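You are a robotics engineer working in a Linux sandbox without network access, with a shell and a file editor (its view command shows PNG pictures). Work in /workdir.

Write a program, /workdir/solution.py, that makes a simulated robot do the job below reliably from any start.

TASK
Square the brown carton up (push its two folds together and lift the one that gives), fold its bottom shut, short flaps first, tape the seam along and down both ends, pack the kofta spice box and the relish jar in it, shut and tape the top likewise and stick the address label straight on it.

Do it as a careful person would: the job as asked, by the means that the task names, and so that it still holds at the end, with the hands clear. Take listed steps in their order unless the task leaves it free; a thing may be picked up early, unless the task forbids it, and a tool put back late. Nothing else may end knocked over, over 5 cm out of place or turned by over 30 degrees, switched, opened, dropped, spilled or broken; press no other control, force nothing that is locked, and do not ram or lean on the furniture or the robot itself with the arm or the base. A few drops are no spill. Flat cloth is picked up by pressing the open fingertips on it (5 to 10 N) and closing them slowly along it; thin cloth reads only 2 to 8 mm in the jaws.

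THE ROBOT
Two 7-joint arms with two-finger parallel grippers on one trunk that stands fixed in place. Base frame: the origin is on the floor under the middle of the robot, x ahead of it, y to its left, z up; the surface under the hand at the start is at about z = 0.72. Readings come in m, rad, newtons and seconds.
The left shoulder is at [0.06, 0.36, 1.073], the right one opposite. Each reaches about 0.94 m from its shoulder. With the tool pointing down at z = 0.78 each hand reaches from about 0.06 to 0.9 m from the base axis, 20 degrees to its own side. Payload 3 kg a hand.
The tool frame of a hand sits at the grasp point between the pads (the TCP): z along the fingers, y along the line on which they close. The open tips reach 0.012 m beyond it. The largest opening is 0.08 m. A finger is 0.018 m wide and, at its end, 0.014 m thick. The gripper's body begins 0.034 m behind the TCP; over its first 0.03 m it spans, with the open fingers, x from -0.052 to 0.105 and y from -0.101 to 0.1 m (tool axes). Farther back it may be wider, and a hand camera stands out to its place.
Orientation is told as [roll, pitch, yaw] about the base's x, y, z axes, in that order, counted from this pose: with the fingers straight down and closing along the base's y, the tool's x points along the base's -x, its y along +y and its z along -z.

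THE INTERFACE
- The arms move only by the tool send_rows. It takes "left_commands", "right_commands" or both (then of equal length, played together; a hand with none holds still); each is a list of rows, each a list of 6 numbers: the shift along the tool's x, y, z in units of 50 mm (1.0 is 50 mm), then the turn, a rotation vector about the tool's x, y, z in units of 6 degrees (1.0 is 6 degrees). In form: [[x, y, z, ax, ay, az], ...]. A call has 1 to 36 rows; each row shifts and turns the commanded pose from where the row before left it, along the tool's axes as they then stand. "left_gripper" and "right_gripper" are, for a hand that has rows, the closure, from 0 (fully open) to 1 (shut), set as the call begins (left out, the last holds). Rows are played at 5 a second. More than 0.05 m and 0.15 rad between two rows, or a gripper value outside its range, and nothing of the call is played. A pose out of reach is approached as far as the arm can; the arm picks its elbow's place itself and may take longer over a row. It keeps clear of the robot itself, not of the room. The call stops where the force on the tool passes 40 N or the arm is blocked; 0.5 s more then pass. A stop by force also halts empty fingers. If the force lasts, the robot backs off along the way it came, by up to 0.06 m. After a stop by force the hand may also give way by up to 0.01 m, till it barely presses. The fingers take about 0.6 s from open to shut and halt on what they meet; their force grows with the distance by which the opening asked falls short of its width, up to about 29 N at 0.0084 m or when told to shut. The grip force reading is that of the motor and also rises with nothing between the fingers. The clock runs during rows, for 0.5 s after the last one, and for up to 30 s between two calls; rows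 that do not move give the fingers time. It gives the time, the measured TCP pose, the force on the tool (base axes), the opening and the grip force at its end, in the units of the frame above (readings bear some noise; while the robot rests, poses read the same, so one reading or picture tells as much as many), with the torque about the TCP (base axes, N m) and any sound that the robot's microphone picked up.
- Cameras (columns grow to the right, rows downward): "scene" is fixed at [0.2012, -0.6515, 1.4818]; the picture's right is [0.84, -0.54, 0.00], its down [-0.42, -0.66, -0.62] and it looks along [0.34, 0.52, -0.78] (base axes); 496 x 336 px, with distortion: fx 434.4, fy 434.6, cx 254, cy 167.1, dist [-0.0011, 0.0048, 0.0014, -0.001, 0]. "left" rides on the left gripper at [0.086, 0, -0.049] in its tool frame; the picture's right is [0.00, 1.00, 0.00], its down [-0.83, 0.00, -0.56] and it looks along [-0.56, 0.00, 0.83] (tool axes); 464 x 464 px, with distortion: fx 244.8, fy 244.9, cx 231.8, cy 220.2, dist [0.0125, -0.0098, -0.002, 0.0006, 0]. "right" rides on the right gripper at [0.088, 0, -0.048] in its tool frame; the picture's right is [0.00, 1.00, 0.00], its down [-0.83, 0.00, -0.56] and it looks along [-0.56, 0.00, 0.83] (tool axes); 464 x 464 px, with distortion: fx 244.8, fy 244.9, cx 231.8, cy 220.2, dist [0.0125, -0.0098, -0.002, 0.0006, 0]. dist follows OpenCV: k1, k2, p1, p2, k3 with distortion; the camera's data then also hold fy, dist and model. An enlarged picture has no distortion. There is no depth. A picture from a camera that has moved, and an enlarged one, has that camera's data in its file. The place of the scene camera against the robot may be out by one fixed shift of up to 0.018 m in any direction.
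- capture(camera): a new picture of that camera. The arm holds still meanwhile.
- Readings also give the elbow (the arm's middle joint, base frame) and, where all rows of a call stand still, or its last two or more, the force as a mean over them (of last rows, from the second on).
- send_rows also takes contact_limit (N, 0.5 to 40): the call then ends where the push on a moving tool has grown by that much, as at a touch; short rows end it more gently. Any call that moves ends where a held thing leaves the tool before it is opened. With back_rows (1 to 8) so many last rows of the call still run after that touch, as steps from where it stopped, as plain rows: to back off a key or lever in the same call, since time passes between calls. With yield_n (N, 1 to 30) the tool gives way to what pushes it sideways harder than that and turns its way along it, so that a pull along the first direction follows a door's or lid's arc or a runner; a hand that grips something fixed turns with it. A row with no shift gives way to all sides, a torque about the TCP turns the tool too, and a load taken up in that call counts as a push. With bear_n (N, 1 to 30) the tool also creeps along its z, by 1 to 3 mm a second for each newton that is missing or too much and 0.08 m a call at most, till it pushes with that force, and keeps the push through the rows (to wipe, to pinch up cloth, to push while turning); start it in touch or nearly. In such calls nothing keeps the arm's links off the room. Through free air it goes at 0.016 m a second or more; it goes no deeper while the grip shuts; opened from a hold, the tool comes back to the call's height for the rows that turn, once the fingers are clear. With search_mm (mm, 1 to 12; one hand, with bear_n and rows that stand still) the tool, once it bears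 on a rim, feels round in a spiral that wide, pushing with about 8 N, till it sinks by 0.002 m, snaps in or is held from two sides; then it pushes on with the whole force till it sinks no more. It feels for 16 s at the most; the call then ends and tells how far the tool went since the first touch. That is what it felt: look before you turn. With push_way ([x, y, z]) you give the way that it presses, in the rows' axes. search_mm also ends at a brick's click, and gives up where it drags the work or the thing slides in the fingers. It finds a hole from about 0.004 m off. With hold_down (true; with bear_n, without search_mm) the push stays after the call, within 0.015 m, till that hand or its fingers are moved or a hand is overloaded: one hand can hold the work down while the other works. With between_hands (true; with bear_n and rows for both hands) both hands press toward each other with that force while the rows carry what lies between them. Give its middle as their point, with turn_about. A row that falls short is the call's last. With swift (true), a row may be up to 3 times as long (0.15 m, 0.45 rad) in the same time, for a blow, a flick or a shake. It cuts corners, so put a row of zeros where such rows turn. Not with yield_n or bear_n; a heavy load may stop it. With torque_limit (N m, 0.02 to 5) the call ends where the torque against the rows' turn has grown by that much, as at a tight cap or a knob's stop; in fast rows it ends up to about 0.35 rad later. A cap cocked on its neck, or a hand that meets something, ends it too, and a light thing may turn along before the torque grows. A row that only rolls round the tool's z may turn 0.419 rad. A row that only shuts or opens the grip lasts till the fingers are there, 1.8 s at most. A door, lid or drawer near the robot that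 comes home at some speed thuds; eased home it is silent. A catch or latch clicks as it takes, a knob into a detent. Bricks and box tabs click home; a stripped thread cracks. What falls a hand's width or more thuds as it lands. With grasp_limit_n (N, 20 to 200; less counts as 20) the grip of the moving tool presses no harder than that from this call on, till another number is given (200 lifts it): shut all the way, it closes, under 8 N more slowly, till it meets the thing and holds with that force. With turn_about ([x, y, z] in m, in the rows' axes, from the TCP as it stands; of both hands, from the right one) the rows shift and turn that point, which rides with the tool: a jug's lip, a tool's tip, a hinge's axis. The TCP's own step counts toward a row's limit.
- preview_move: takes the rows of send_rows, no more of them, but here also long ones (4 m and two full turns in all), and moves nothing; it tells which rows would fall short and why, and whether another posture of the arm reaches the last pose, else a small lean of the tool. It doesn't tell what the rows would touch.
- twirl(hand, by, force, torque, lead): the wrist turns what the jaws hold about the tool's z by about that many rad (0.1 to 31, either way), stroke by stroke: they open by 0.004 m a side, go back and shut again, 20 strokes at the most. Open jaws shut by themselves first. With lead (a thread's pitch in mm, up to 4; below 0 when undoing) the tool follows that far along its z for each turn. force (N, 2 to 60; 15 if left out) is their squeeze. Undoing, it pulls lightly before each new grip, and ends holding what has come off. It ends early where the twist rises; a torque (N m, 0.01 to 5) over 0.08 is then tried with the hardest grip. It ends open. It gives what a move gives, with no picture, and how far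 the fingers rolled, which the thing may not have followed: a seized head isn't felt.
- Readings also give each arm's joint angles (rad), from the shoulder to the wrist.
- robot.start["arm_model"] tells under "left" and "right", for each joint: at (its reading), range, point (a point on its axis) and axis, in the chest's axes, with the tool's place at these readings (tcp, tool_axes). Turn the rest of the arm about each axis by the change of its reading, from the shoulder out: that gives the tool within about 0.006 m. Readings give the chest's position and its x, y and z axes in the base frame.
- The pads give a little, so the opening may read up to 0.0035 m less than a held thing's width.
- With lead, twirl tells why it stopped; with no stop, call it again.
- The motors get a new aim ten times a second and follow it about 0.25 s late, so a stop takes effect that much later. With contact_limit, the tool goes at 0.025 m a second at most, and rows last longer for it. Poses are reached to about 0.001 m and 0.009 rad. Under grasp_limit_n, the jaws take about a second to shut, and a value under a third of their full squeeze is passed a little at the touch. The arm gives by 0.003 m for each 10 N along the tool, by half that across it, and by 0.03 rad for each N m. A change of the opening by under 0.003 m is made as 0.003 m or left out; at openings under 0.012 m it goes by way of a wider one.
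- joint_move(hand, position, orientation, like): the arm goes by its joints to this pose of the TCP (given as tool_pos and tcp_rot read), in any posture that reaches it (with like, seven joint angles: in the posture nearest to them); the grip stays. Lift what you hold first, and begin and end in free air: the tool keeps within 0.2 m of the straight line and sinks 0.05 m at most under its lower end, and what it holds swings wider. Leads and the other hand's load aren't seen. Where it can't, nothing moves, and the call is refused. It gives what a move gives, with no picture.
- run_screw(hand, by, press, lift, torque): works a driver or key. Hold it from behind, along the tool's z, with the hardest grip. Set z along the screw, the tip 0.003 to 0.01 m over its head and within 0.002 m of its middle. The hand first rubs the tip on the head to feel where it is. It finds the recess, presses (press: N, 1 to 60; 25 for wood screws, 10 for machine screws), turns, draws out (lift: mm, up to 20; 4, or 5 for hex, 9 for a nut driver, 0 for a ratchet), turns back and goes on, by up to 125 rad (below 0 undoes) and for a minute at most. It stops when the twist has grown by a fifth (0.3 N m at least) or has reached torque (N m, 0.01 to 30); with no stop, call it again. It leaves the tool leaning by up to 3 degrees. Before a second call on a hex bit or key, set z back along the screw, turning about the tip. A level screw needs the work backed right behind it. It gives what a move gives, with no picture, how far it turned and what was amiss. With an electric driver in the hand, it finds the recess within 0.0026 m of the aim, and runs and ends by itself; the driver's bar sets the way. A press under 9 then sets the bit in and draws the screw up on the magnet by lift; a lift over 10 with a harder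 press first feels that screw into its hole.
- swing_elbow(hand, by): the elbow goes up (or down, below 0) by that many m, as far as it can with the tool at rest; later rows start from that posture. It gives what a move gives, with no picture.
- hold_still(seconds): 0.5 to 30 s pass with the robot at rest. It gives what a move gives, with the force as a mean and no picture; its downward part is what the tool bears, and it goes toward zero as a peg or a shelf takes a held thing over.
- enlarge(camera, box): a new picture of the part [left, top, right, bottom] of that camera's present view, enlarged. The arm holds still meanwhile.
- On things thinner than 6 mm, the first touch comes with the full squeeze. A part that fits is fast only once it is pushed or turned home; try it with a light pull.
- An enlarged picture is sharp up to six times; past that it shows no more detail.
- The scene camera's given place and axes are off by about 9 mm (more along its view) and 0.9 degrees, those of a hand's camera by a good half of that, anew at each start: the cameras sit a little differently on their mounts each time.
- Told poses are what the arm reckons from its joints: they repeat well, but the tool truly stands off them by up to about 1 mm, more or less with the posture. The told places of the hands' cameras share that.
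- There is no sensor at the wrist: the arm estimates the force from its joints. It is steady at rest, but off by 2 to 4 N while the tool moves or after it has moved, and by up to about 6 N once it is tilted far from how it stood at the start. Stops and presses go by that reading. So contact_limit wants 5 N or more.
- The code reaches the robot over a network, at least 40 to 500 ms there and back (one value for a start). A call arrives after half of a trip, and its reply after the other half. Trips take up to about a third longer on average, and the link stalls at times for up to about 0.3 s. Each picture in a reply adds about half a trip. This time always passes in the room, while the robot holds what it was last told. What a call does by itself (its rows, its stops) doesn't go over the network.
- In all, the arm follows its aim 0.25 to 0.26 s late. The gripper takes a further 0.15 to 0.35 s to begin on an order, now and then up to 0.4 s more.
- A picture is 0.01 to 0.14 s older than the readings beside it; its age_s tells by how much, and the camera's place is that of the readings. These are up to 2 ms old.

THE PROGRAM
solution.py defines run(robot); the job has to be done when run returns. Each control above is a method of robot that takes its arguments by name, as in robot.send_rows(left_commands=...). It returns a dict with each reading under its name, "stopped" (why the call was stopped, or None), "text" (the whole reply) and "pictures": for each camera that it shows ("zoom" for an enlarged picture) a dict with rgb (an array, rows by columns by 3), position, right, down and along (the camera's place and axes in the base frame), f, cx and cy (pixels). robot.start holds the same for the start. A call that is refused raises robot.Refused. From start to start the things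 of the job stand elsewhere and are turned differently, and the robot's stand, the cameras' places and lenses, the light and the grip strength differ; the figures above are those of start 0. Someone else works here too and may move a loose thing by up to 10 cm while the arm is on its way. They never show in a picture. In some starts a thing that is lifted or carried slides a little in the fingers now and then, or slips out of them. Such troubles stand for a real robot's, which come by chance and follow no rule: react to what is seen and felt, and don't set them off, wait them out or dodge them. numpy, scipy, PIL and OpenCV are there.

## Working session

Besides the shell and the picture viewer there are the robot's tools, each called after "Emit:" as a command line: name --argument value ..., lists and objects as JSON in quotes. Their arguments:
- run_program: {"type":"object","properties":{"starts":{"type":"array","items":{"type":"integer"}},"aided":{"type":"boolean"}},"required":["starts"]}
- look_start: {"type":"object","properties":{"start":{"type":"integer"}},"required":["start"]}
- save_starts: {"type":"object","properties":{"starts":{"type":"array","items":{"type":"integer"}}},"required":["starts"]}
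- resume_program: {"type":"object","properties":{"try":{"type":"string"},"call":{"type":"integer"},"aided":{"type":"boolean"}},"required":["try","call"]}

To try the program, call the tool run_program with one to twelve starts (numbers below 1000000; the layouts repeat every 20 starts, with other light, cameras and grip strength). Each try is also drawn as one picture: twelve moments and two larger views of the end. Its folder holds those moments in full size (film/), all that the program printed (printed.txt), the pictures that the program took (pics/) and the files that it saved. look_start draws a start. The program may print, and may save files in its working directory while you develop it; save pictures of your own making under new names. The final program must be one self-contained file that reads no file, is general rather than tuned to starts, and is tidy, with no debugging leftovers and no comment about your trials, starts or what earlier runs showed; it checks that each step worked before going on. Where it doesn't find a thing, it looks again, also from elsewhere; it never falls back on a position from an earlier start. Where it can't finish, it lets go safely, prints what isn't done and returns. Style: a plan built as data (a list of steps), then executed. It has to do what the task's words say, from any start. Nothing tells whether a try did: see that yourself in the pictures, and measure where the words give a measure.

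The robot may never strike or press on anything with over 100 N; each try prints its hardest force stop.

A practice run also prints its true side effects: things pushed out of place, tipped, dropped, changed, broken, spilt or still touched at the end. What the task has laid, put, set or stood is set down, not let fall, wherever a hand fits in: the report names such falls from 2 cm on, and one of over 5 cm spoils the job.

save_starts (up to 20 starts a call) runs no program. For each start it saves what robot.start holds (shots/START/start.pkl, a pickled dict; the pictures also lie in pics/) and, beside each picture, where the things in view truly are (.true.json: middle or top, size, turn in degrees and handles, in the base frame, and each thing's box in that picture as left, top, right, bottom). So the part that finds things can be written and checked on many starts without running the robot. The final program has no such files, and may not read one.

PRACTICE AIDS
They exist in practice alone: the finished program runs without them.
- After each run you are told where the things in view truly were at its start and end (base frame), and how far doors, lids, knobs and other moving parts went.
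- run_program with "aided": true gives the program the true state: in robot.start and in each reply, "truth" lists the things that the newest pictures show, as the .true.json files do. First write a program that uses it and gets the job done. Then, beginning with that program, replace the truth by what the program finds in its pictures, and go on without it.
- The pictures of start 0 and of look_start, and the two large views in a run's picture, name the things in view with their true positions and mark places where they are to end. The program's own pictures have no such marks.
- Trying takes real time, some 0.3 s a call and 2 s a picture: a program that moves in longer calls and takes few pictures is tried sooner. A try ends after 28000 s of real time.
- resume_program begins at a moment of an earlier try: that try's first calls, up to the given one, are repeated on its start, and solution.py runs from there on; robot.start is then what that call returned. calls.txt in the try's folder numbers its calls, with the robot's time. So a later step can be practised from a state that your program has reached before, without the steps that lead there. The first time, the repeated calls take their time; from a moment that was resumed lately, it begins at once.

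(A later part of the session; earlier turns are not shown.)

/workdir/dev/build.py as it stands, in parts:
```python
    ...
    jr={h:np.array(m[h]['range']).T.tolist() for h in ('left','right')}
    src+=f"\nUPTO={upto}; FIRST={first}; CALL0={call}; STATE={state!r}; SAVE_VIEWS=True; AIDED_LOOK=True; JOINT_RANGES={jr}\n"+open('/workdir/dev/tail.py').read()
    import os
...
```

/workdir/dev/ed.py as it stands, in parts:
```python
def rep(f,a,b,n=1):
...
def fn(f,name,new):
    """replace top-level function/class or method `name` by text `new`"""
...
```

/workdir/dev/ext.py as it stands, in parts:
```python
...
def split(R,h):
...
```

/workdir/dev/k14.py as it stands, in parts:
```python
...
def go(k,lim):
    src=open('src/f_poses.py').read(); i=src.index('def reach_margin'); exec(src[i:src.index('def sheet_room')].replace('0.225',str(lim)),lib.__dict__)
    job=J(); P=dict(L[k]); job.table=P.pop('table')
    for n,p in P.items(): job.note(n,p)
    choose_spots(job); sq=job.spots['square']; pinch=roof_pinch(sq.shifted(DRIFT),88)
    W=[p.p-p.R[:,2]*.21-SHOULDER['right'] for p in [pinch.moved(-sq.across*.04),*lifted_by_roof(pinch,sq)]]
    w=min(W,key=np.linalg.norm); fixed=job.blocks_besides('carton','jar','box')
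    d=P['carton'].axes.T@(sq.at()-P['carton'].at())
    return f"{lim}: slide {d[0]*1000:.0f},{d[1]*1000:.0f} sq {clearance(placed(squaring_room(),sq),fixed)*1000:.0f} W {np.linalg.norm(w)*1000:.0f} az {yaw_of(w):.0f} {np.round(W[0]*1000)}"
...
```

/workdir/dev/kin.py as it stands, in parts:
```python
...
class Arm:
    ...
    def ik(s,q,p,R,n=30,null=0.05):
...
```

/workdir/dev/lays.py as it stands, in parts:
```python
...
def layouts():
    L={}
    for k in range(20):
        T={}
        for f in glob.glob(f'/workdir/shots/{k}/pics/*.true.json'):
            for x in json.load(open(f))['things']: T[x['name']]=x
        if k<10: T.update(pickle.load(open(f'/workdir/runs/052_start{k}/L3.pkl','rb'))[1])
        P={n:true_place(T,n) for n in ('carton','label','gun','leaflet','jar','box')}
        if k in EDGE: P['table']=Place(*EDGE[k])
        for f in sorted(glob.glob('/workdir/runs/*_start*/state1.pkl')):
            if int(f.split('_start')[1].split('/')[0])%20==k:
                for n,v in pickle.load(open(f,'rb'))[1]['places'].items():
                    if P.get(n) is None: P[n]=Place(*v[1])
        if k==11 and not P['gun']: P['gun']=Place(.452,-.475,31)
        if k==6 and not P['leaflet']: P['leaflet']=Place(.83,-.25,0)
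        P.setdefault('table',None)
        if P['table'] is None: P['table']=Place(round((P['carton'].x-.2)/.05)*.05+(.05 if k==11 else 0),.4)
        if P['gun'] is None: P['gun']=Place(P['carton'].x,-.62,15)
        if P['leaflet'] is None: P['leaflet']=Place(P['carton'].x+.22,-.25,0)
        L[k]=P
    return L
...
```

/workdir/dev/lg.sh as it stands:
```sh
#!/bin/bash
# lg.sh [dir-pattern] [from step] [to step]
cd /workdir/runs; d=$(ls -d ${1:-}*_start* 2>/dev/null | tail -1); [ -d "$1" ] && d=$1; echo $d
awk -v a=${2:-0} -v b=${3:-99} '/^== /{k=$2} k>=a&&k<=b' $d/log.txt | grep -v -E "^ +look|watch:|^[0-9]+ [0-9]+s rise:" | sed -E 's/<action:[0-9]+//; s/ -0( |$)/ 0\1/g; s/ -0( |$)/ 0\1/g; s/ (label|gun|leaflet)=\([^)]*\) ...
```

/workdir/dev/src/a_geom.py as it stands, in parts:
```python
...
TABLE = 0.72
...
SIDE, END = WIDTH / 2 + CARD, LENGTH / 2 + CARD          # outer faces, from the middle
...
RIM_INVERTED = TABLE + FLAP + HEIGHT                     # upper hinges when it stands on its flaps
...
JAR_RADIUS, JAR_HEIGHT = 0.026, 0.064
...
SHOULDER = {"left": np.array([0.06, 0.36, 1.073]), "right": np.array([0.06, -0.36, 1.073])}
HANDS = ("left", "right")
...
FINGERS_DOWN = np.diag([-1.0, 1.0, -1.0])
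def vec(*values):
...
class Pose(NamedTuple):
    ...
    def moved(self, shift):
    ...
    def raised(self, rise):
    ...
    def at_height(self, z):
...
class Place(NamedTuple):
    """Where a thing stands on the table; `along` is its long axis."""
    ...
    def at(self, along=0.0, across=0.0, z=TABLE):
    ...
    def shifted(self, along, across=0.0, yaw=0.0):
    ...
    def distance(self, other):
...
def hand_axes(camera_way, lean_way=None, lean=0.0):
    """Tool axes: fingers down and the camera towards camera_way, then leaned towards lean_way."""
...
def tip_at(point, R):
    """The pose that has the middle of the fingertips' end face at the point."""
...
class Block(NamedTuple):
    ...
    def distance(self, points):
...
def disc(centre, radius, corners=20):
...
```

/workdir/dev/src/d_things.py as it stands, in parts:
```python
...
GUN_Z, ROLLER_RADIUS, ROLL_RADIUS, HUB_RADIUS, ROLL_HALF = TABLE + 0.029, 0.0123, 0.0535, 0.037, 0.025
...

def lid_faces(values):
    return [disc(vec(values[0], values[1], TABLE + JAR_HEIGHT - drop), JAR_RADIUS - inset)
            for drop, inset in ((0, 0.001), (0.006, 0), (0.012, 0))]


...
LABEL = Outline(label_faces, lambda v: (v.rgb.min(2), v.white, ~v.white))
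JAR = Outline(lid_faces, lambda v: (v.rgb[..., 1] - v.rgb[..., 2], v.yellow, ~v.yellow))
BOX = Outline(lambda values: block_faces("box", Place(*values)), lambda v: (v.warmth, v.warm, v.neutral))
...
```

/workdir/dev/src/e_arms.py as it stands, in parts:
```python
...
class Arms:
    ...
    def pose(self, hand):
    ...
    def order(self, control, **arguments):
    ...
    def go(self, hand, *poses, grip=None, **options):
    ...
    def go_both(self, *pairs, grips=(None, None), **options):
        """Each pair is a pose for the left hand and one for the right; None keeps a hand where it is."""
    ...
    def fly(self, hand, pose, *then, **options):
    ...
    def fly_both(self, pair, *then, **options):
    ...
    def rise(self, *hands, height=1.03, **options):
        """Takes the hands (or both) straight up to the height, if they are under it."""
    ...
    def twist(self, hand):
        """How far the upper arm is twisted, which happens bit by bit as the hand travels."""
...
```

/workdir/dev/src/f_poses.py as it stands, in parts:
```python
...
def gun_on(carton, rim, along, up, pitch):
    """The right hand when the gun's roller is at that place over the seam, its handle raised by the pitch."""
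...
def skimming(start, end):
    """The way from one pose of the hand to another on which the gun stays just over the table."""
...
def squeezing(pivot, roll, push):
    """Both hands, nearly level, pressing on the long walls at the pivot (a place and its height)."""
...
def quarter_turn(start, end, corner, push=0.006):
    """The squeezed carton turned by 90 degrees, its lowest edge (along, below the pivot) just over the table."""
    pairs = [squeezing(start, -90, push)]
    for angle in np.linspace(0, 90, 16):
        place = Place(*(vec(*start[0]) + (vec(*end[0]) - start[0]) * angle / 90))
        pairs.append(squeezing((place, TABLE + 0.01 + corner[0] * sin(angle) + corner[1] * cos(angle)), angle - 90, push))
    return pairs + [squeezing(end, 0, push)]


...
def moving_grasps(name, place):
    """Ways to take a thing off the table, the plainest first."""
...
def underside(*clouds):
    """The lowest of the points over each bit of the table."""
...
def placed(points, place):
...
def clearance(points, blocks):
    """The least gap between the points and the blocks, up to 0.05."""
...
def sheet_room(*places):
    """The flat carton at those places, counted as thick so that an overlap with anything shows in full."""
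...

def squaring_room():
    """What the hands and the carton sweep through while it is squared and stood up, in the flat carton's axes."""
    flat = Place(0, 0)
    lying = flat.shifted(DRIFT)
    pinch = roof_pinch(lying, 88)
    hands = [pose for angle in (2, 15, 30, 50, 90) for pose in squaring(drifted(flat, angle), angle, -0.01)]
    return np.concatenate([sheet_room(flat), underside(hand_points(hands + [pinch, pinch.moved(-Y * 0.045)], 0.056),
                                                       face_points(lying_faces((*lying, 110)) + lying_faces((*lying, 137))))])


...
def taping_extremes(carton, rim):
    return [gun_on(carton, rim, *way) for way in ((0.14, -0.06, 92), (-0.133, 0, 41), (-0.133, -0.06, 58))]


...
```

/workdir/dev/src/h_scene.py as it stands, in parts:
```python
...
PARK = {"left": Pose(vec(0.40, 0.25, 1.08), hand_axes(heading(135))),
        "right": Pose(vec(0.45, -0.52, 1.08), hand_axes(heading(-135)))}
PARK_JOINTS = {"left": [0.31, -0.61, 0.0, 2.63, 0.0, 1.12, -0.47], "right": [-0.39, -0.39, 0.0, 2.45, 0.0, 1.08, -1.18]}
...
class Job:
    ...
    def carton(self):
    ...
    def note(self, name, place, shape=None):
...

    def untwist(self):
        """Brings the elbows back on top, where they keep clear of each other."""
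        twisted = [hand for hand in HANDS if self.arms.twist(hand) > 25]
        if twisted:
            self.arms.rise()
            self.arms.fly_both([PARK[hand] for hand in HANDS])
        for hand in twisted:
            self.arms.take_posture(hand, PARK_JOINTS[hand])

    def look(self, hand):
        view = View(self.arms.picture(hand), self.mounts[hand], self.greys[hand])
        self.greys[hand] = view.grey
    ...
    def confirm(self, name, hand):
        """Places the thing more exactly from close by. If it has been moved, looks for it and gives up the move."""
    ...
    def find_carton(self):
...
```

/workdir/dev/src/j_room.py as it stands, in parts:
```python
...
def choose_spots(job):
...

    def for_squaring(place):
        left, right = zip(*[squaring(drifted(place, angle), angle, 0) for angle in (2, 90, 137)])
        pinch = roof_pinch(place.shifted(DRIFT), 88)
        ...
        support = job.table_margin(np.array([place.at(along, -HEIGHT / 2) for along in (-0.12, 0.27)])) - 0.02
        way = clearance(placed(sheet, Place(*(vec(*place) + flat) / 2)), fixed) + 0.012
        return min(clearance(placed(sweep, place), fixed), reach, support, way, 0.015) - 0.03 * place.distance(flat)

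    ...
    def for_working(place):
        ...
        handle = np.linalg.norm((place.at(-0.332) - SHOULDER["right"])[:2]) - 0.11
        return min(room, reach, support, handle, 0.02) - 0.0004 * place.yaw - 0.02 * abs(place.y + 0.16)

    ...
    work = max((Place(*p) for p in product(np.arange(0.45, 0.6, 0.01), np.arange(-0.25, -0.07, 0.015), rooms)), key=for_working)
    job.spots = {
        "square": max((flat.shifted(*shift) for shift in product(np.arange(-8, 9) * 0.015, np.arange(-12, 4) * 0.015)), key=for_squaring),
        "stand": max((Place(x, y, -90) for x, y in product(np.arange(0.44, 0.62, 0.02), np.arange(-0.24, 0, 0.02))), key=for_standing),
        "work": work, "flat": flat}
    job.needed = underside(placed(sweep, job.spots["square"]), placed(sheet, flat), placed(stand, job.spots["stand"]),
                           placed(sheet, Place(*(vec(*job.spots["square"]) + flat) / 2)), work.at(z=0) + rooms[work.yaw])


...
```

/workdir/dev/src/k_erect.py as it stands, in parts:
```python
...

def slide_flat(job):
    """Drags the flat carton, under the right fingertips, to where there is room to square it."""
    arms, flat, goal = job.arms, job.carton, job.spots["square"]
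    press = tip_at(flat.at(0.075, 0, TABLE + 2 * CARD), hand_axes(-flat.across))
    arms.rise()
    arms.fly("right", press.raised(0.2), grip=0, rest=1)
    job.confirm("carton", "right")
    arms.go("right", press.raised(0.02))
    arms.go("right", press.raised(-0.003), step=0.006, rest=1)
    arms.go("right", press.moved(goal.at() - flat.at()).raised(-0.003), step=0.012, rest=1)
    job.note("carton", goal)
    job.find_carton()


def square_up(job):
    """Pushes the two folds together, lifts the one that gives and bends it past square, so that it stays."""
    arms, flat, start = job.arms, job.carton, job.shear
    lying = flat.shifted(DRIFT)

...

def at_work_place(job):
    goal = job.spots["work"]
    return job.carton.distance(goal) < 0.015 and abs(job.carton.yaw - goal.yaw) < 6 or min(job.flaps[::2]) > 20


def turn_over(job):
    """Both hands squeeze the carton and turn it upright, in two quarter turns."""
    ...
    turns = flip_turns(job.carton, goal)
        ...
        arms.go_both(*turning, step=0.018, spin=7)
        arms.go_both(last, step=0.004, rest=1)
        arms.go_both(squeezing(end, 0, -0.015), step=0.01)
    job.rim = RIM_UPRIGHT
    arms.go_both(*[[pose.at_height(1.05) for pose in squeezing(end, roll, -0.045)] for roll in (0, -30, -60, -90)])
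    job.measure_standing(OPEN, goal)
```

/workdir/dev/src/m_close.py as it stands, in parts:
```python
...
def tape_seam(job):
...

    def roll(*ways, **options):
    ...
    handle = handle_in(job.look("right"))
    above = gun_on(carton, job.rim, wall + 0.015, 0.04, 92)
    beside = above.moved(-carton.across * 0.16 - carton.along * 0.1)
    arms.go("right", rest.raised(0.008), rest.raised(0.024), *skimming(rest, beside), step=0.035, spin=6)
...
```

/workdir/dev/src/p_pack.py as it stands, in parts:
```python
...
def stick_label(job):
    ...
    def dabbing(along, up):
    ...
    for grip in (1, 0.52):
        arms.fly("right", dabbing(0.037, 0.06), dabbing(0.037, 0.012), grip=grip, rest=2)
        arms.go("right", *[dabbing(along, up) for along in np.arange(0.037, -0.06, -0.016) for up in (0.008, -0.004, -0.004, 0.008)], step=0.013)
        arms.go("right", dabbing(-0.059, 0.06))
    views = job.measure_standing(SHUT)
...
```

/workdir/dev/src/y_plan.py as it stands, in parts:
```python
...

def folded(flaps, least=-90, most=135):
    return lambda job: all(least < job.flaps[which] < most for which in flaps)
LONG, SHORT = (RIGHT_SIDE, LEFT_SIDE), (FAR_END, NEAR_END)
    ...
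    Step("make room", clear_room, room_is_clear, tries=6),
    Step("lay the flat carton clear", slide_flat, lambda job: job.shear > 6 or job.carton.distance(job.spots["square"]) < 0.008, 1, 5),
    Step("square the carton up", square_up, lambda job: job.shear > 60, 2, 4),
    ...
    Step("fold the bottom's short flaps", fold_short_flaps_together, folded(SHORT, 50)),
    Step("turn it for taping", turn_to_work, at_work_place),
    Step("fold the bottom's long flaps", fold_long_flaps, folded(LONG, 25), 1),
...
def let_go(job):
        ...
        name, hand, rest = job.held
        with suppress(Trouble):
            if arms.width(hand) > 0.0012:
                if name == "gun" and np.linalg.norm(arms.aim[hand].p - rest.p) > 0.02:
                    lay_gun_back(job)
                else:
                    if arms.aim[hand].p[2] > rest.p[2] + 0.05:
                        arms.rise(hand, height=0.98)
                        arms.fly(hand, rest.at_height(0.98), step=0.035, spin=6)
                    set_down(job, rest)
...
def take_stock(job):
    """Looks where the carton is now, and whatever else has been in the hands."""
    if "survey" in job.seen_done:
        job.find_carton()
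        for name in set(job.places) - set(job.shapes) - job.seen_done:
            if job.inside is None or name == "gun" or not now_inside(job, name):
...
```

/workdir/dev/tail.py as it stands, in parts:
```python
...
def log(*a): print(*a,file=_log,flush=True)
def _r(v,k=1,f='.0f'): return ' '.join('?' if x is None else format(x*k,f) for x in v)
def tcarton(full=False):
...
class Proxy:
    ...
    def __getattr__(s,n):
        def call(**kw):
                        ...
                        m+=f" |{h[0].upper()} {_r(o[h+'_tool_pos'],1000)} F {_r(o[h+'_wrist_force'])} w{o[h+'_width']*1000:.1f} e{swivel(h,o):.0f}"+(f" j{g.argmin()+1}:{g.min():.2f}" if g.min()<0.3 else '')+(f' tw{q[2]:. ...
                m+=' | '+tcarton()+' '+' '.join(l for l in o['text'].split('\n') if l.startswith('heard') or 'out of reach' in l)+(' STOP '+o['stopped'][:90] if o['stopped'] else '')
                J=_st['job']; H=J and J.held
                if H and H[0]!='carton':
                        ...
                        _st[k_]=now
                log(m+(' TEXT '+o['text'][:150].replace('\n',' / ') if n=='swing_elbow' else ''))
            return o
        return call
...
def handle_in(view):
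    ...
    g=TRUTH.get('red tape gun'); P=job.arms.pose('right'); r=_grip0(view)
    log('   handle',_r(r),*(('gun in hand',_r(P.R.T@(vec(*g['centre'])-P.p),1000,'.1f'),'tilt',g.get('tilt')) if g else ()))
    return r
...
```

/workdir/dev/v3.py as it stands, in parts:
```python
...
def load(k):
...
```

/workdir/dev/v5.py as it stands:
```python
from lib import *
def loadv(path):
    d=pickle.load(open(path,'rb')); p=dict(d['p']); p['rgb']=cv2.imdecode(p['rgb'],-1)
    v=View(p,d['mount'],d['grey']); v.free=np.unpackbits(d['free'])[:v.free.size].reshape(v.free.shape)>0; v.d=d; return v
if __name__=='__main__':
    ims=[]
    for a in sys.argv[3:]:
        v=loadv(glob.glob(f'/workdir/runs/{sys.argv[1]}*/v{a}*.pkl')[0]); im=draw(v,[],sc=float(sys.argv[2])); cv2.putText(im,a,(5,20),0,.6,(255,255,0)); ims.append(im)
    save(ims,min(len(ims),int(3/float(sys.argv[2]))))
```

View /tmp/m.png

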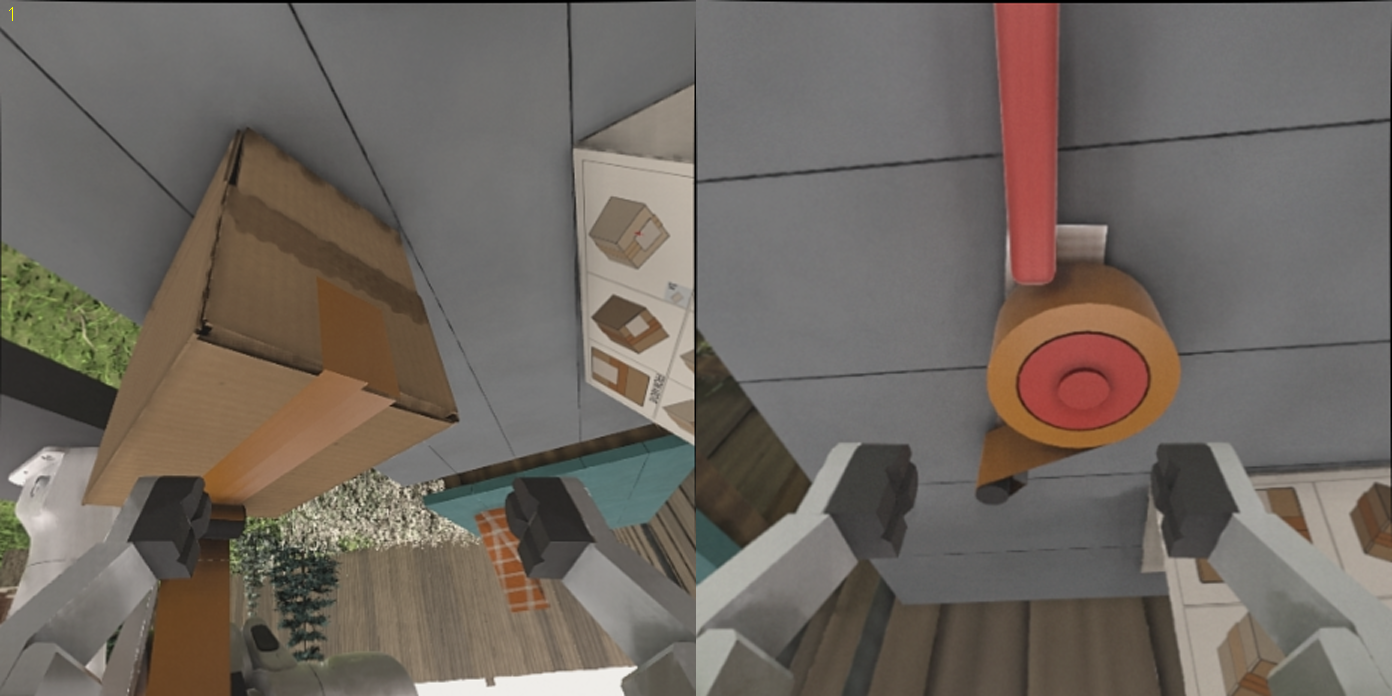

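```bash
cd /workdir/dev; W=200 ./lg.sh 082_start14 18 20; ls ../runs/082_start14 | grep -E "^v(38|39|4)" | tr '\n' ' '; python v5.py 082_start14 1 383l 386l 390l
```

```text
082_start14
== 18 make room for labelling (call 380)
381 912s push_ahead:1657 |L 373 -249 804 F 0 1 1 w80.0 e0 |R 454 -520 1079 F 0 2 2 w80.0 e2 | = 
382 915s push_ahead:1658 |L 414 -229 805 F 0 0 1 w80.0 e-0 | c 495 -108 772 y24 t90 w89 t 90 90 90 90 
383 916s push_ahead:1659 |L 400 -236 804 F -1 0 2 w80.0 e0 | = 
   cpu 1s  carton=(0.527,-0.178,23)[-0,-0,-1] jar=(0.637,0.186,0)[123,419] box=(0.494,0.127,100)[284,-57,-14] sh 90 fl 86 90 86 90 | c 495 -108 772 y24 t90 w89 t 90 90 90 90
== 19 peel the label off (call 388)
389 927s peel_label:1666 |L 608 56 990 F -1 0 0 w35.9 e2 |R 454 -519 1080 F -1 1 0 w0.0 e1 | = 
391 932s peel_label:1669 |L 625 50 803 F 0 0 1 w35.9 e32 | = 
   fit confirm:1114<peel_label:1670 [  0.7074   0.0205 -19.2249] 0.77
393 934s peel_label:1671 |L 662 37 803 F 0 0 0 w35.9 e33 | = 
394 936s peel_label:1672 |L 659 37 810 F -12 5 16 w4.4 e33 | =  *label 709 19 802 y-109 t0
395 941s peel_label:1673 |L 615 53 923 F 0 0 0 w0.4 e22 | =  *label 650 40 881 y-109 t51
   share 0.07
   cpu 0s  carton=(0.527,-0.178,23)[-0,-0,-1] jar=(0.637,0.186,0)[123,419] box=(0.494,0.127,100)[284,-57,-14] sh 90 fl 86 90 86 90 | c 495 -108 772 y24 t90 w89 t 90 90 90 90
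== 20 stick the label on (call 397)
399 947s untwist:1079 |L 399 249 1080 F 1 0 0 w0.4 e-9 |R 454 -520 1080 F 0 0 1 w0.0 e1 | =  *label 400 248 1024 y-45 t90
400 948s take_posture:789<untwist:1081 |L 400 250 1080 F 0 0 0 w0.4 e0 | = 
401 954s stick_label:1692 |L 473 -165 930 F -1 0 1 w0.4 e20 | =  *label 512 -148 894 y-66 t43
402 957s stick_label:1693 |L 457 -172 850 F 0 2 1 w0.4 e25 | =  *label 505 -151 838 y-66 t0
403 962s stick_label:1696 |R 539 -142 850 F -1 1 -1 w0.0 e8 | c 494 -108 772 y24 t90 w89 t 90 90 90 90 
404 964s stick_label:1697 |R 539 -141 840 F -5 -2 15 w0.0 e8 | = 
405 966s stick_label:1698 |L 456 -172 850 F 0 1 0 w8.8 e25 | = 
406 968s stick_label:1699 |L 428 -184 866 F 0 0 1 w8.8 e25 | =  *label 500 -153 827 y-66 t2
407 970s stick_label:1700 |L 389 -92 933 F 1 -1 2 w8.8 e15 tw0.7 | = 
408 973s stick_label:1701 |L 402 249 1079 F 0 1 0 w8.8 e-2 | = 
409 974s stick_label:1702 |R 538 -141 898 F -2 -1 0 w0.0 e7 | = 
410 979s stick_label:1704 |R 550 -132 846 F -1 1 1 w0.0 e8 | = 
411 980s stick_label:1705 |R 550 -132 837 F 0 1 2 w9.7 e9 | =  STOP stopped in row 3 (right hand): the force on the tool passed its limit at 40 N (the reading
!! TROUBLE Trouble('stopped in row 3 (right hand): the force on the tool passed its limit at 40 N (the readings are from after the stop); the commanded pose is now the measured one') 756
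413 983s let_go:1780 |L 402 299 1080 F 0 0 0 w8.8 e1 | = 
414 984s let_go:1780 |R 550 -182 1029 F -1 2 1 w0.0 e-1 | = 
   cpu 2s  carton=(0.526,-0.178,23)[-1,-0,-1] jar=(0.637,0.186,0)[123,419] box=(0.494,0.127,100)[284,-57,-14] sh 91 fl 85 82 85 92 | c 494 -108 772 y24 t90 w89 t 90 90 90 90
419 993s let_go:1780<run:1818 |L 408 -8 1053 F 0 0 0 w79.8 e-3 | = 
420 994s let_go:1780<run:1818 |R 483 -392 1052 F -2 3 0 w79.8 e-0 | = 
v386l.pkl v387r.pkl v390l.pkl v392l.pkl v396l.pkl v416l.pkl v417r.pkl Traceback (most recent call last):
  File "/workdir/dev/v5.py", line 8, in <module>
    v=loadv(glob.glob(f'/workdir/runs/{sys.argv[1]}*/v{a}*.pkl')[0]); im=draw(v,[],sc=float(sys.argv[2])); cv2.putText(im,a,(5,20),0,.6,(255,255,0)); ims.append(im)
            ~~~~~~~~~~~~~~~~~~~~~~~~~~~~~~~~~~~~~~~~~~~~~~~~~~~~^^^
IndexError: list index out of range
```

```bash
cd /workdir/dev; grep -h -B1 -A1 " w[0-9]\.[0-9] .*\*label" ../runs/0{79,80}*/log.txt | grep -E "stick_label" | grep -E " 8[01][0-9] F" | cut -c1-150; cat > /tmp/k.py <<'E'
import sys; sys.path.insert(0,'/workdir/dev')
from lays import *
import kin
c=Place(.5825,-.134,15); c=[l for l in open('/workdir/runs/082_start16/log.txt') if 'cpu' in l][7]; print(c[:250])
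st=pickle.load(open('/workdir/runs/082_start16/state8.pkl','rb'))[1]; c=Place(*st['places']['carton'][1]); g=Place(.7005,-.489,34.3)
rest=moving_grasps('gun',g)[0]; wall=END+ROLLER_RADIUS
above = gun_on(c, RIM_INVERTED, wall + 0.015, 0.04, 92); beside = above.moved(-c.across * 0.16 - c.along * 0.1)
a=kin.Arm('right'); q=vec(*PARK_JOINTS['right'])
for p in [rest,*skimming(rest,beside),beside,above,*taping_extremes(c,RIM_INVERTED)]:
    q,e1,e2=a.ik(q,p.p,p.R,60); print(np.round(p.p,3),round(np.linalg.norm(p.wrist-SHOULDER['right']),3),np.round(q,2),round(e1,4))
E
python /tmp/k.py; cat kin.py | head -40
```

```text
419 976s order:713<stick_label:1633 |L 568 120 803 F -2 -1 3 w35.7 e52 j5:0.14 tw-2.1 | = 
420 978s order:713<stick_label:1634 |L 566 120 809 F -5 1 20 w4.6 e52 j5:0.12 tw-2.1 | =  *label 612 101 803 y-111 t0
336 772s order:713<stick_label:1633 |L 541 130 804 F -1 -1 -1 w36.7 e18 | = 
337 774s order:713<stick_label:1634 |L 538 130 808 F -9 2 9 w3.9 e18 | =  *label 596 130 799 y-90 t0
   cpu 4s  carton=(0.582,-0.133,15)[-0,1,-0] label=(0.805,0.135,6)[-0,1,0] gun=(0.702,-0.487,34)[0,2,0] leaflet=(0.918,-0.116,0)[-1,-2,0] jar=(0.699,0.151,0)[4,-1] box=(0.580,0.301,45)[0,1,-0] sh 88 fl 54 88 43 83 | c 566 -59 846 y-165 t90 w88 b 88 8
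[ 0.684 -0.521  0.746] 0.655 [-0.26  0.8   0.    1.79 -0.01  0.56 -0.85] 0.0
[ 0.686 -0.489  0.822] 0.675 [-0.1   0.69 -0.1   1.71 -0.05  0.91 -0.49] 0.0
[ 0.688 -0.457  0.856] 0.713 [-0.04  0.75 -0.1   1.48 -0.04  1.29 -0.23] 0.0
[ 0.689 -0.425  0.885] 0.75 [-0.06  0.88 -0.07  1.17  0.04  1.68  0.01] 0.0
[ 0.691 -0.393  0.911] 0.776 [-0.13  1.09  0.04  0.77  0.15  2.05  0.29] 0.0
[ 0.693 -0.361  0.93 ] 0.785 [-0.24  1.34  0.38  0.37  0.17  2.3   0.7 ] 0.0059
[ 0.695 -0.329  0.943] 0.776 [-0.3   1.19  0.27  0.71  0.55  2.15  0.88] 0.0
[ 0.697 -0.297  0.948] 0.749 [-0.32  1.02  0.2   1.1   0.86  1.96  0.91] 0.0
[ 0.699 -0.265  0.947] 0.711 [-0.35  0.92  0.23  1.4   1.12  1.8   0.86] 0.0
[ 0.699 -0.265  1.109] 0.701 [-0.41  0.67  0.3   1.45  1.2   1.85  1.07] 0.0
[ 0.755 -0.085  1.109] 0.752 [-0.12  0.85  0.33  1.17  1.29  1.61  1.2 ] 0.0
[ 0.754 -0.085  1.009] 0.754 [-0.08  0.98  0.28  1.17  1.28  1.6   1.07] 0.0
[ 0.347 -0.191  1.036] 0.344 [-0.33 -0.16  0.19  2.76  1.24  1.8  -0.35] 0.0
[ 0.391 -0.18   1.001] 0.391 [-0.22  0.05  0.13  2.62  1.26  1.72 -0.11] 0.0
from base import *
import pickle
_s=pickle.load(open('/workdir/shots/1/start.pkl','rb'))
class Arm:
    def __init__(s,h,start=_s):
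        m=start['arm_model'][h]; s.at=V(*m['at']); s.lo,s.hi=np.array(m['range']).T
        s.P=np.array(m['point']); s.A=np.array([unit(a) for a in m['axis']]); s.t=V(*m['tcp']); s.R=np.array(m['tool_axes'])
        s.C=V(*start['chest position']); s.q0=V(*start[h+'_joint angles'])
        s.R=s.R.T if np.abs(s.R.T-rpy_to_R(start[h+'_tcp_rot'])).sum()<np.abs(s.R-rpy_to_R(start[h+'_tcp_rot'])).sum() else s.R
    def fk(s,q):
        R=np.eye(3); t=s.C.copy(); pts=[]; ax=[]
        Rs=Rot.from_rotvec(s.A*(q-s.at)[:,None]).as_matrix()
        for i in range(7):
            pts.append(R@s.P[i]+t); ax.append(R@s.A[i])
            t=t+R@(s.P[i]-Rs[i]@s.P[i]); R=R@Rs[i]
        return R@s.t+t,R@s.R,np.array(pts),np.array(ax)
    def ik(s,q,p,R,n=30,null=0.05):
        q=q.copy()
        for it in range(n):
            pc,Rc,pts,ax=s.fk(q)
            e=np.r_[p-pc,0.3*Rot.from_matrix(R@Rc.T).as_rotvec()]
            J=np.vstack([np.cross(ax,pc-pts).T,0.3*ax.T])
            m=np.minimum(q-s.lo,s.hi-q); w=np.clip(m/0.3,0.02,1)
            Jw=J*w; dq=w*(Jw.T@np.linalg.solve(Jw@Jw.T+1e-4*np.eye(6),e))
            if it<n-6:
                g=1/np.maximum(q-s.lo,0.05)**2-1/np.maximum(s.hi-q,0.05)**2
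                v=np.linalg.svd(J)[2][-1]; dq+=v*np.clip(null*(v@g),-0.02,0.02)
            dq*=min(1,0.2/max(np.abs(dq).max(),1e-9))
            q=np.clip(q+dq,s.lo,s.hi)
        pc,Rc,pts,ax=s.fk(q)
        return q,np.linalg.norm(p-pc),np.degrees(np.linalg.norm(Rot.from_matrix(R@Rc.T).as_rotvec()))
    def follow(s,q,way,step=0.04,turn=8,show=False,n=10):
        p,R=s.fk(q)[:2]; worst=(9,None); err=0
        for k,(p1,R1) in enumerate(way):
            rv=Rot.from_matrix(R.T@R1).as_rotvec(); m=max(1,int(np.ceil(max(np.linalg.norm(p1-p)/step,np.degrees(np.linalg.norm(rv))/turn))))
            for i in range(1,m+1):
                q,e1,e2=s.ik(q,p+(p1-p)*i/m,R@Rot.from_rotvec(rv*i/m).as_matrix(),n)
                mg=np.minimum(q-s.lo,s.hi-q); err=max(err,e1+e2*0.002)
                if mg.min()<worst[0]: worst=(round(mg.min(),2),int(mg.argmin())+1,k)
            p,R=p1,R1
```

```bash
cd /workdir/dev; cat > /tmp/e.py <<'E'
import sys; sys.path.insert(0,'/workdir/dev')
from ed import *
fn('d_things.py','lid_faces','''
def lid_faces(values):
    return [disc(vec(values[0], values[1], TABLE + JAR_HEIGHT), JAR_RADIUS - 0.001)]
''')
rep('d_things.py','v.rgb[..., 2], v.yellow, ~v.yellow))','v.rgb[..., 2], v.yellow, v.free))')
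rep('m_close.py','''    above = gun_on(carton, job.rim, wall + 0.015, 0.04, 92)
    beside = above.moved(-carton.across * 0.16 - carton.along * 0.1)''','''    above = gun_on(carton, job.rim, wall + 0.015, 0.04, 84)
    beside = above.moved(-(carton.across + carton.along) * 0.16)''')
rep('m_close.py','''    with suppress(Trouble):
        arms.order("swing_elbow", hand="right", by=0.1)

    roll((wall + 0.012, -0.06, 92), step=0.02)
    roll((wall - 0.012, -0.06, 92), step=0.004, rest=1)
    roll((wall - 0.012, -0.005, 92), step=0.005, rest=1)
    roll((wall + 0.004, 0, 92), (wall, 0.021, 90), (0.102, 0.021, 85), step=0.005)
''','''    with suppress(Trouble):
        arms.order("swing_elbow", hand="right", by=0.1)

    roll((wall + 0.012, -0.06, 84), step=0.02)
    roll((wall - 0.009, -0.06, 84), (wall - 0.011, -0.04, 78), (wall - 0.013, -0.02, 74), (wall - 0.014, -0.005, 74), step=0.004, rest=1)
    roll((wall + 0.004, 0, 76), (wall, 0.021, 82), (0.102, 0.021, 85), step=0.005)
''')
rep('f_poses.py','((0.14, -0.06, 92), (-0.133, 0, 41), (-0.133, -0.06, 58))','((0.14, -0.06, 84), (-0.133, 0, 40), (-0.133, -0.06, 58))')
rep('p_pack.py','''        arms.fly("right", dabbing(0.037, 0.06), dabbing(0.037, 0.012), grip=grip, rest=2)
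        arms.go("right", *[dabbing(along, up) for along in np.arange(0.037, -0.06, -0.016) for up in (0.008, -0.004, -0.004, 0.008)], step=0.013)
''','''        arms.fly("right", dabbing(0.037, 0.06), dabbing(0.037, 0.015), grip=grip, rest=2)
        arms.go("right", *[dabbing(along, up) for along in np.arange(0.037, -0.06, -0.016)
                           for up in (0.007, 0.003, 0.0005, -0.002, -0.002, 0.007)])
''')
rep('k_erect.py','''        arms.go_both(last, step=0.004, rest=1)
''','''        arms.go_both([pose.raised(-0.005) for pose in last], step=0.002, contact_limit=7)
''')
rep('k_erect.py','''    arms.go_both(*[[pose.at_height(1.05) for pose in squeezing(end, roll, -0.045)] for roll in (0, -30, -60, -90)])
''','''    arms.go_both([pose.at_height(1.05) for pose in squeezing(end, 0, -0.045)],
                 *[squeezing((goal._replace(yaw=10), 1.045), roll, -0.045) for roll in (-30, -60, -90)])
''')
rep('f_poses.py','TABLE + 0.01 + corner[0]','TABLE + 0.013 + corner[0]')
# slide in two legs
rep('f_poses.py','''def squaring_room():''','''def corners_between(start, goal):
    """Where the flat carton turns the corner if it is slid first lengthwise, or first crosswise."""
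    along, across, _ = (goal.at() - start.at()) @ start.axes
    return start.shifted(along), start.shifted(0, across)


def squaring_room():''')
rep('j_room.py','''    def for_squaring(place):''','''    def way_room(place):
        return clearance(placed(sheet, place), fixed)

    def for_squaring(place):''')
rep('j_room.py','''        way = clearance(placed(sheet, Place(*(vec(*place) + flat) / 2)), fixed) + 0.012
''','''        way = max(map(way_room, corners_between(flat, place))) + 0.008
''')
rep('j_room.py','''    job.spots = {
        "square": max((flat.shifted(*shift) for shift in product(np.arange(-8, 9) * 0.015, np.arange(-12, 4) * 0.015)), key=for_squaring),
        "stand": max((Place(x, y, -90) for x, y in product(np.arange(0.44, 0.62, 0.02), np.arange(-0.24, 0, 0.02))), key=for_standing),
        "work": work, "flat": flat}
    job.needed = underside(placed(sweep, job.spots["square"]), placed(sheet, flat), placed(stand, job.spots["stand"]),
                           placed(sheet, Place(*(vec(*job.spots["square"]) + flat) / 2)), work.at(z=0) + rooms[work.yaw])
''','''    upend = max((Place(x, y, -90) for x, y in product(np.arange(0.44, 0.62, 0.02), np.arange(-0.24, 0, 0.02))), key=for_standing)
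    square = max((flat.shifted(*shift) for shift in product(np.arange(-8, 9) * 0.015, np.arange(-12, 4) * 0.015)), key=for_squaring)
    corner = max(corners_between(flat, square), key=way_room)
    job.spots = {"flat": flat, "corner": corner, "square": square, "stand": upend, "work": work}
    job.needed = underside(sheet_room(flat, corner), placed(sweep, square), placed(stand, upend), work.at(z=0) + rooms[work.yaw])
''')
fn('k_erect.py','slide_flat','''
def slide_flat(job):
    """Drags the flat carton, under the right fingertips, to where there is room to square it."""
    arms, flat, goal = job.arms, job.carton, job.spots["square"]
    way = [job.spots["corner"], goal] if flat.distance(goal) > 0.03 else [goal]

    def on_top(place, up=-0.005):
        return tip_at(place.at(0.075, 0, TABLE + 0.013 + up), hand_axes(-place.across))

    arms.rise()
    arms.fly("right", on_top(flat, 0.2), grip=0, rest=1)
    job.confirm("carton", "right")
    arms.go("right", on_top(flat, 0.012))
    arms.go("right", on_top(flat), step=0.004, rest=1)
    arms.go("right", *map(on_top, way), step=0.01, spin=2, rest=1)
    job.note("carton", goal)
    job.find_carton()
''')
rep('y_plan.py','''job.carton.distance(job.spots["square"]) < 0.008, 1, 5),''','''at_spot(job, "square", 0.008, 4), 1, 5),''')
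rep('k_erect.py','''def at_work_place(job):
    goal = job.spots["work"]
    return job.carton.distance(goal) < 0.015 and abs(job.carton.yaw - goal.yaw) < 6 or min(job.flaps[::2]) > 20


''','')
rep('y_plan.py','turn_to_work, at_work_place),','turn_to_work, lambda job: at_spot(job, "work", 0.015, 6) or folded(LONG, 20)(job)),')
rep('y_plan.py','''def folded(flaps''','''def at_spot(job, spot, shift, twist):
    return job.carton.distance(job.spots[spot]) < shift and abs(job.carton.yaw - job.spots[spot].yaw) < twist


def folded(flaps''')
fn('h_scene.py','untwist','''
    def untwist(self):
        """Brings the elbows back on top, where they keep clear of each other."""
        if max(map(self.arms.twist, HANDS)) > 25:
            self.arms.rise()
            with suppress(Trouble):
                self.arms.fly_both([PARK[hand] for hand in HANDS])
        for hand in HANDS:
            if self.arms.twist(hand) > 25:
                self.arms.take_posture(hand, PARK[hand], PARK_JOINTS[hand])
''')
fn('e_arms.py','take_posture','''
    def take_posture(self, hand, pose, joints):
        angles = Rotation.from_matrix(pose.R @ FINGERS_DOWN).as_euler("xyz")
        self.order("joint_move", hand=hand, position=pose.p.tolist(), orientation=angles.tolist(), like=joints)
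        self.aim[hand] = self.pose(hand)
''')
rep('y_plan.py','''    if "survey" in job.seen_done:
        job.find_carton()''','''    if "survey" in job.seen_done:
        job.untwist()
        job.find_carton()''')
s=open('/workdir/dev/tail.py').read()
s=s.replace("log('   handle',_r(r),","log('   handle',_r(r),'grip',job.arms.reply['right_finger_force'],").replace("m+=' | '+tcarton()+' '+' '.join(l for l in o['text'].split('\\n') if l.startswith('heard') or 'out of reach' in l)","m+=' | '+tcarton()+' '+' '.join(l for l in o['text'].split('\\n') if l.startswith('heard') or 'out of reach' in l and n!='swing_elbow')").replace("log(m+(' TEXT '+o['text'][:150].replace('\\n',' / ') if n=='swing_elbow' else ''))","log(m)")
open('/workdir/dev/tail.py','w').write(s)
s=open('/workdir/dev/lays.py').read()
s=s.replace("if P.get(n) is None: P[n]=Place(*v[1])","if P.get(n) is None or n=='leaflet': P[n]=Place(*v[1])\n                P['table']=Place(*pickle.load(open(f,'rb'))[1]['table'][1])")
s=s.replace("glob.glob('/workdir/runs/*_start*/state1.pkl')","[f for f in glob.glob('/workdir/runs/*_start*/state1.pkl') if f[14:17]>='075']")
open('/workdir/dev/lays.py','w').write(s)
E
python /tmp/e.py; (timeout 560 python dry.py kin 0 1 2 3 4 5 6 7 8 9 > /tmp/d0.txt 2>&1 &  timeout 560 python dry.py kin 10 11 12 13 14 15 16 17 18 19 > /tmp/d1.txt 2>&1; wait); cat /tmp/d0.txt /tmp/d1.txt | cut -c1-320 | sed 's/ t=[0-9]*s cpu [0-9]*//'
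```

```text
0 slide 42 sq 12 stand [ 0.52 -0.14] work [ 0.52 -0.19 20.  ] room 29 reach 22 moves 2 pushed 0 elbow 247 19 peel_label:1676 lj6 0.000
1 slide 75 sq 16 stand [ 0.52 -0.14] work [ 0.52 -0.19 20.  ] room 22 reach 22 moves 2 pushed 0 elbow 247 1 take:1263 l-label 0.003; 1 take:1266 l-label 0.003
2 slide 64 sq 13 stand [ 0.48 -0.16] work [ 0.49 -0.16 30.  ] room 25 reach 30 moves 1 pushed 20 elbow 247 19 peel_label:1676 lj5 0.015
3 slide 47 sq 12 stand [ 0.5  -0.16] work [ 0.52 -0.19 20.  ] room 20 reach 22 moves 1 pushed 0 elbow 247 
4 slide 101 sq 5 stand [ 0.48 -0.18] work [ 0.49 -0.19 25.  ] room 25 reach 22 moves 1 pushed 30 elbow 246 
5 slide 101 sq 9 stand [ 0.54 -0.08] work [ 0.54  -0.085 25.   ] room 19 reach 22 moves 1 pushed 0 elbow 314 
6 slide 75 sq 16 stand [ 0.58 -0.06] work [ 0.55 -0.16 20.  ] room 20 reach 24 moves 1 pushed 0 elbow 287 
7 slide 128 sq -4 stand [ 0.46 -0.2 ] work [ 0.47  -0.235 30.   ] room 20 reach 35 moves 2 pushed 70 elbow 250 3 square_up:1389 r-gun 0.004; 3 square_up:1391 l-label -0.000; 3 square_up:1392 l-label -0.004; 3 square_up:1395 l-label -0.001; 9 turn_over:1462 lj5 0.000; 9 turn_over:1465 lj5 0.028; 9 turn_ove
8 slide 87 sq -5 stand [ 0.48 -0.18] work [ 0.48 -0.19 30.  ] room 14 reach 32 moves 0 pushed 50 elbow 254 3 square_up:1389 l-label -0.004; 9 turn_over:1471 lj5 0.009
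9 slide 64 sq 17 stand [ 0.56 -0.1 ] work [ 0.56  -0.145 15.   ] room 21 reach 19 moves 1 pushed 0 elbow 312 
10 slide 148 sq 21 stand [ 0.56 -0.12] work [ 0.54 -0.16 20.  ] room 29 reach 24 moves 2 pushed 0 elbow 279 
11 slide 15 sq 2 stand [ 0.46 -0.16] work [ 0.46 -0.16 30.  ] room 10 reach 11 moves 2 pushed 50 elbow 250 3 square_up:1386 rj4 0.000; 3 square_up:1392 rj4 0.000; 9 turn_over:1471 lj5 0.014
12 slide 81 sq 31 stand [ 0.54 -0.12] work [ 0.56  -0.145 15.   ] room 29 reach 19 moves 2 pushed 0 elbow 312 
13 slide 30 sq 15 stand [ 0.52 -0.14] work [ 0.54  -0.175 25.   ] room 20 reach 29 moves 1 pushed 0 elbow 266 9 turn_over:1465 l-label 0.005
14 slide 148 sq 25 stand [ 0.52 -0.14] work [ 0.53 -0.16 20.  ] room 28 reach 23 moves 1 pushed 0 elbow 270 
15 slide 42 sq 23 stand [ 0.56 -0.1 ] work [ 0.56  -0.145 15.   ] room 38 reach 19 moves 3 pushed 0 elbow 312 11 take:1263 l-label -0.005; 11 take:1266 l-label -0.005; 11 relocate:1318 lj7 0.017; 11 set_down:1277 lj1 0.013
16 slide 90 sq 27 stand [ 0.6  -0.06] work [ 0.59 -0.1  15.  ] room 16 reach 17 moves 3 pushed 0 elbow 362 11 pack:1644 rREACHj4 -0.018; 13 fold_short_flap:1599 rREACHj4 -0.014; 13 fold_short_flap:1600 rREACHj4 -0.009
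17 slide 129 sq 15 stand [ 0.48 -0.16] work [ 0.48 -0.16 30.  ] room 23 reach 29 moves 2 pushed 30 elbow 248 
18 slide 168 sq 24 stand [ 0.58 -0.08] work [ 0.55 -0.16 20.  ] room 18 reach 24 moves 1 pushed 0 elbow 287 
19 slide 76 sq 19 stand [ 0.52 -0.14] work [ 0.52 -0.19 20.  ] room 22 reach 22 moves 1 pushed 0 elbow 247 
```

```bash
cd /workdir/dev; cat > /tmp/e.py <<'E'
import sys; sys.path.insert(0,'/workdir/dev')
from ed import *
rep('j_room.py','''        return min(room, reach, support, handle, 0.02)''','''        packing = 0.57 - np.linalg.norm((place.at() - SHOULDER["right"])[:2])
        return min(room, reach, support, handle, packing, 0.02)''')
E
python /tmp/e.py; timeout 560 python dry.py kin 5 7 15 16 | cut -c1-520 | sed 's/ t=[0-9]*s cpu [0-9]*//'; python build.py
```

```text
5 slide 101 sq 9 stand [ 0.54 -0.12] work [ 0.55 -0.13 30.  ] room 20 reach 24 moves 1 pushed 0 elbow 292 20 stick_label:1705 arms 0.192; 20 stick_label:1706 arms 0.193; 20 stick_label:1707 arms 0.190
7 slide 128 sq -4 stand [ 0.46 -0.2 ] work [ 0.47  -0.235 30.   ] room 20 reach 35 moves 2 pushed 70 elbow 250 3 square_up:1390 r-gun 0.004; 3 square_up:1392 l-label -0.000; 3 square_up:1393 l-label -0.004; 3 square_up:1396 l-label -0.001; 9 turn_over:1463 lj5 0.000; 9 turn_over:1466 lj5 0.028; 9 turn_over:1472 lj5 0.000; 9 turn_over:1472 lREACHj5 -0.006
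15 slide 42 sq 23 stand [ 0.56 -0.1 ] work [ 0.56  -0.145 15.   ] room 38 reach 19 moves 3 pushed 0 elbow 312 11 take:1264 l-label -0.005; 11 take:1267 l-label -0.005; 11 relocate:1319 lj7 0.017; 11 set_down:1278 lj1 0.013
16 slide 90 sq 27 stand [ 0.6  -0.06] work [ 0.58  -0.145 15.   ] room 10 reach 20 moves 2 pushed 0 elbow 328 
1977 lines
```

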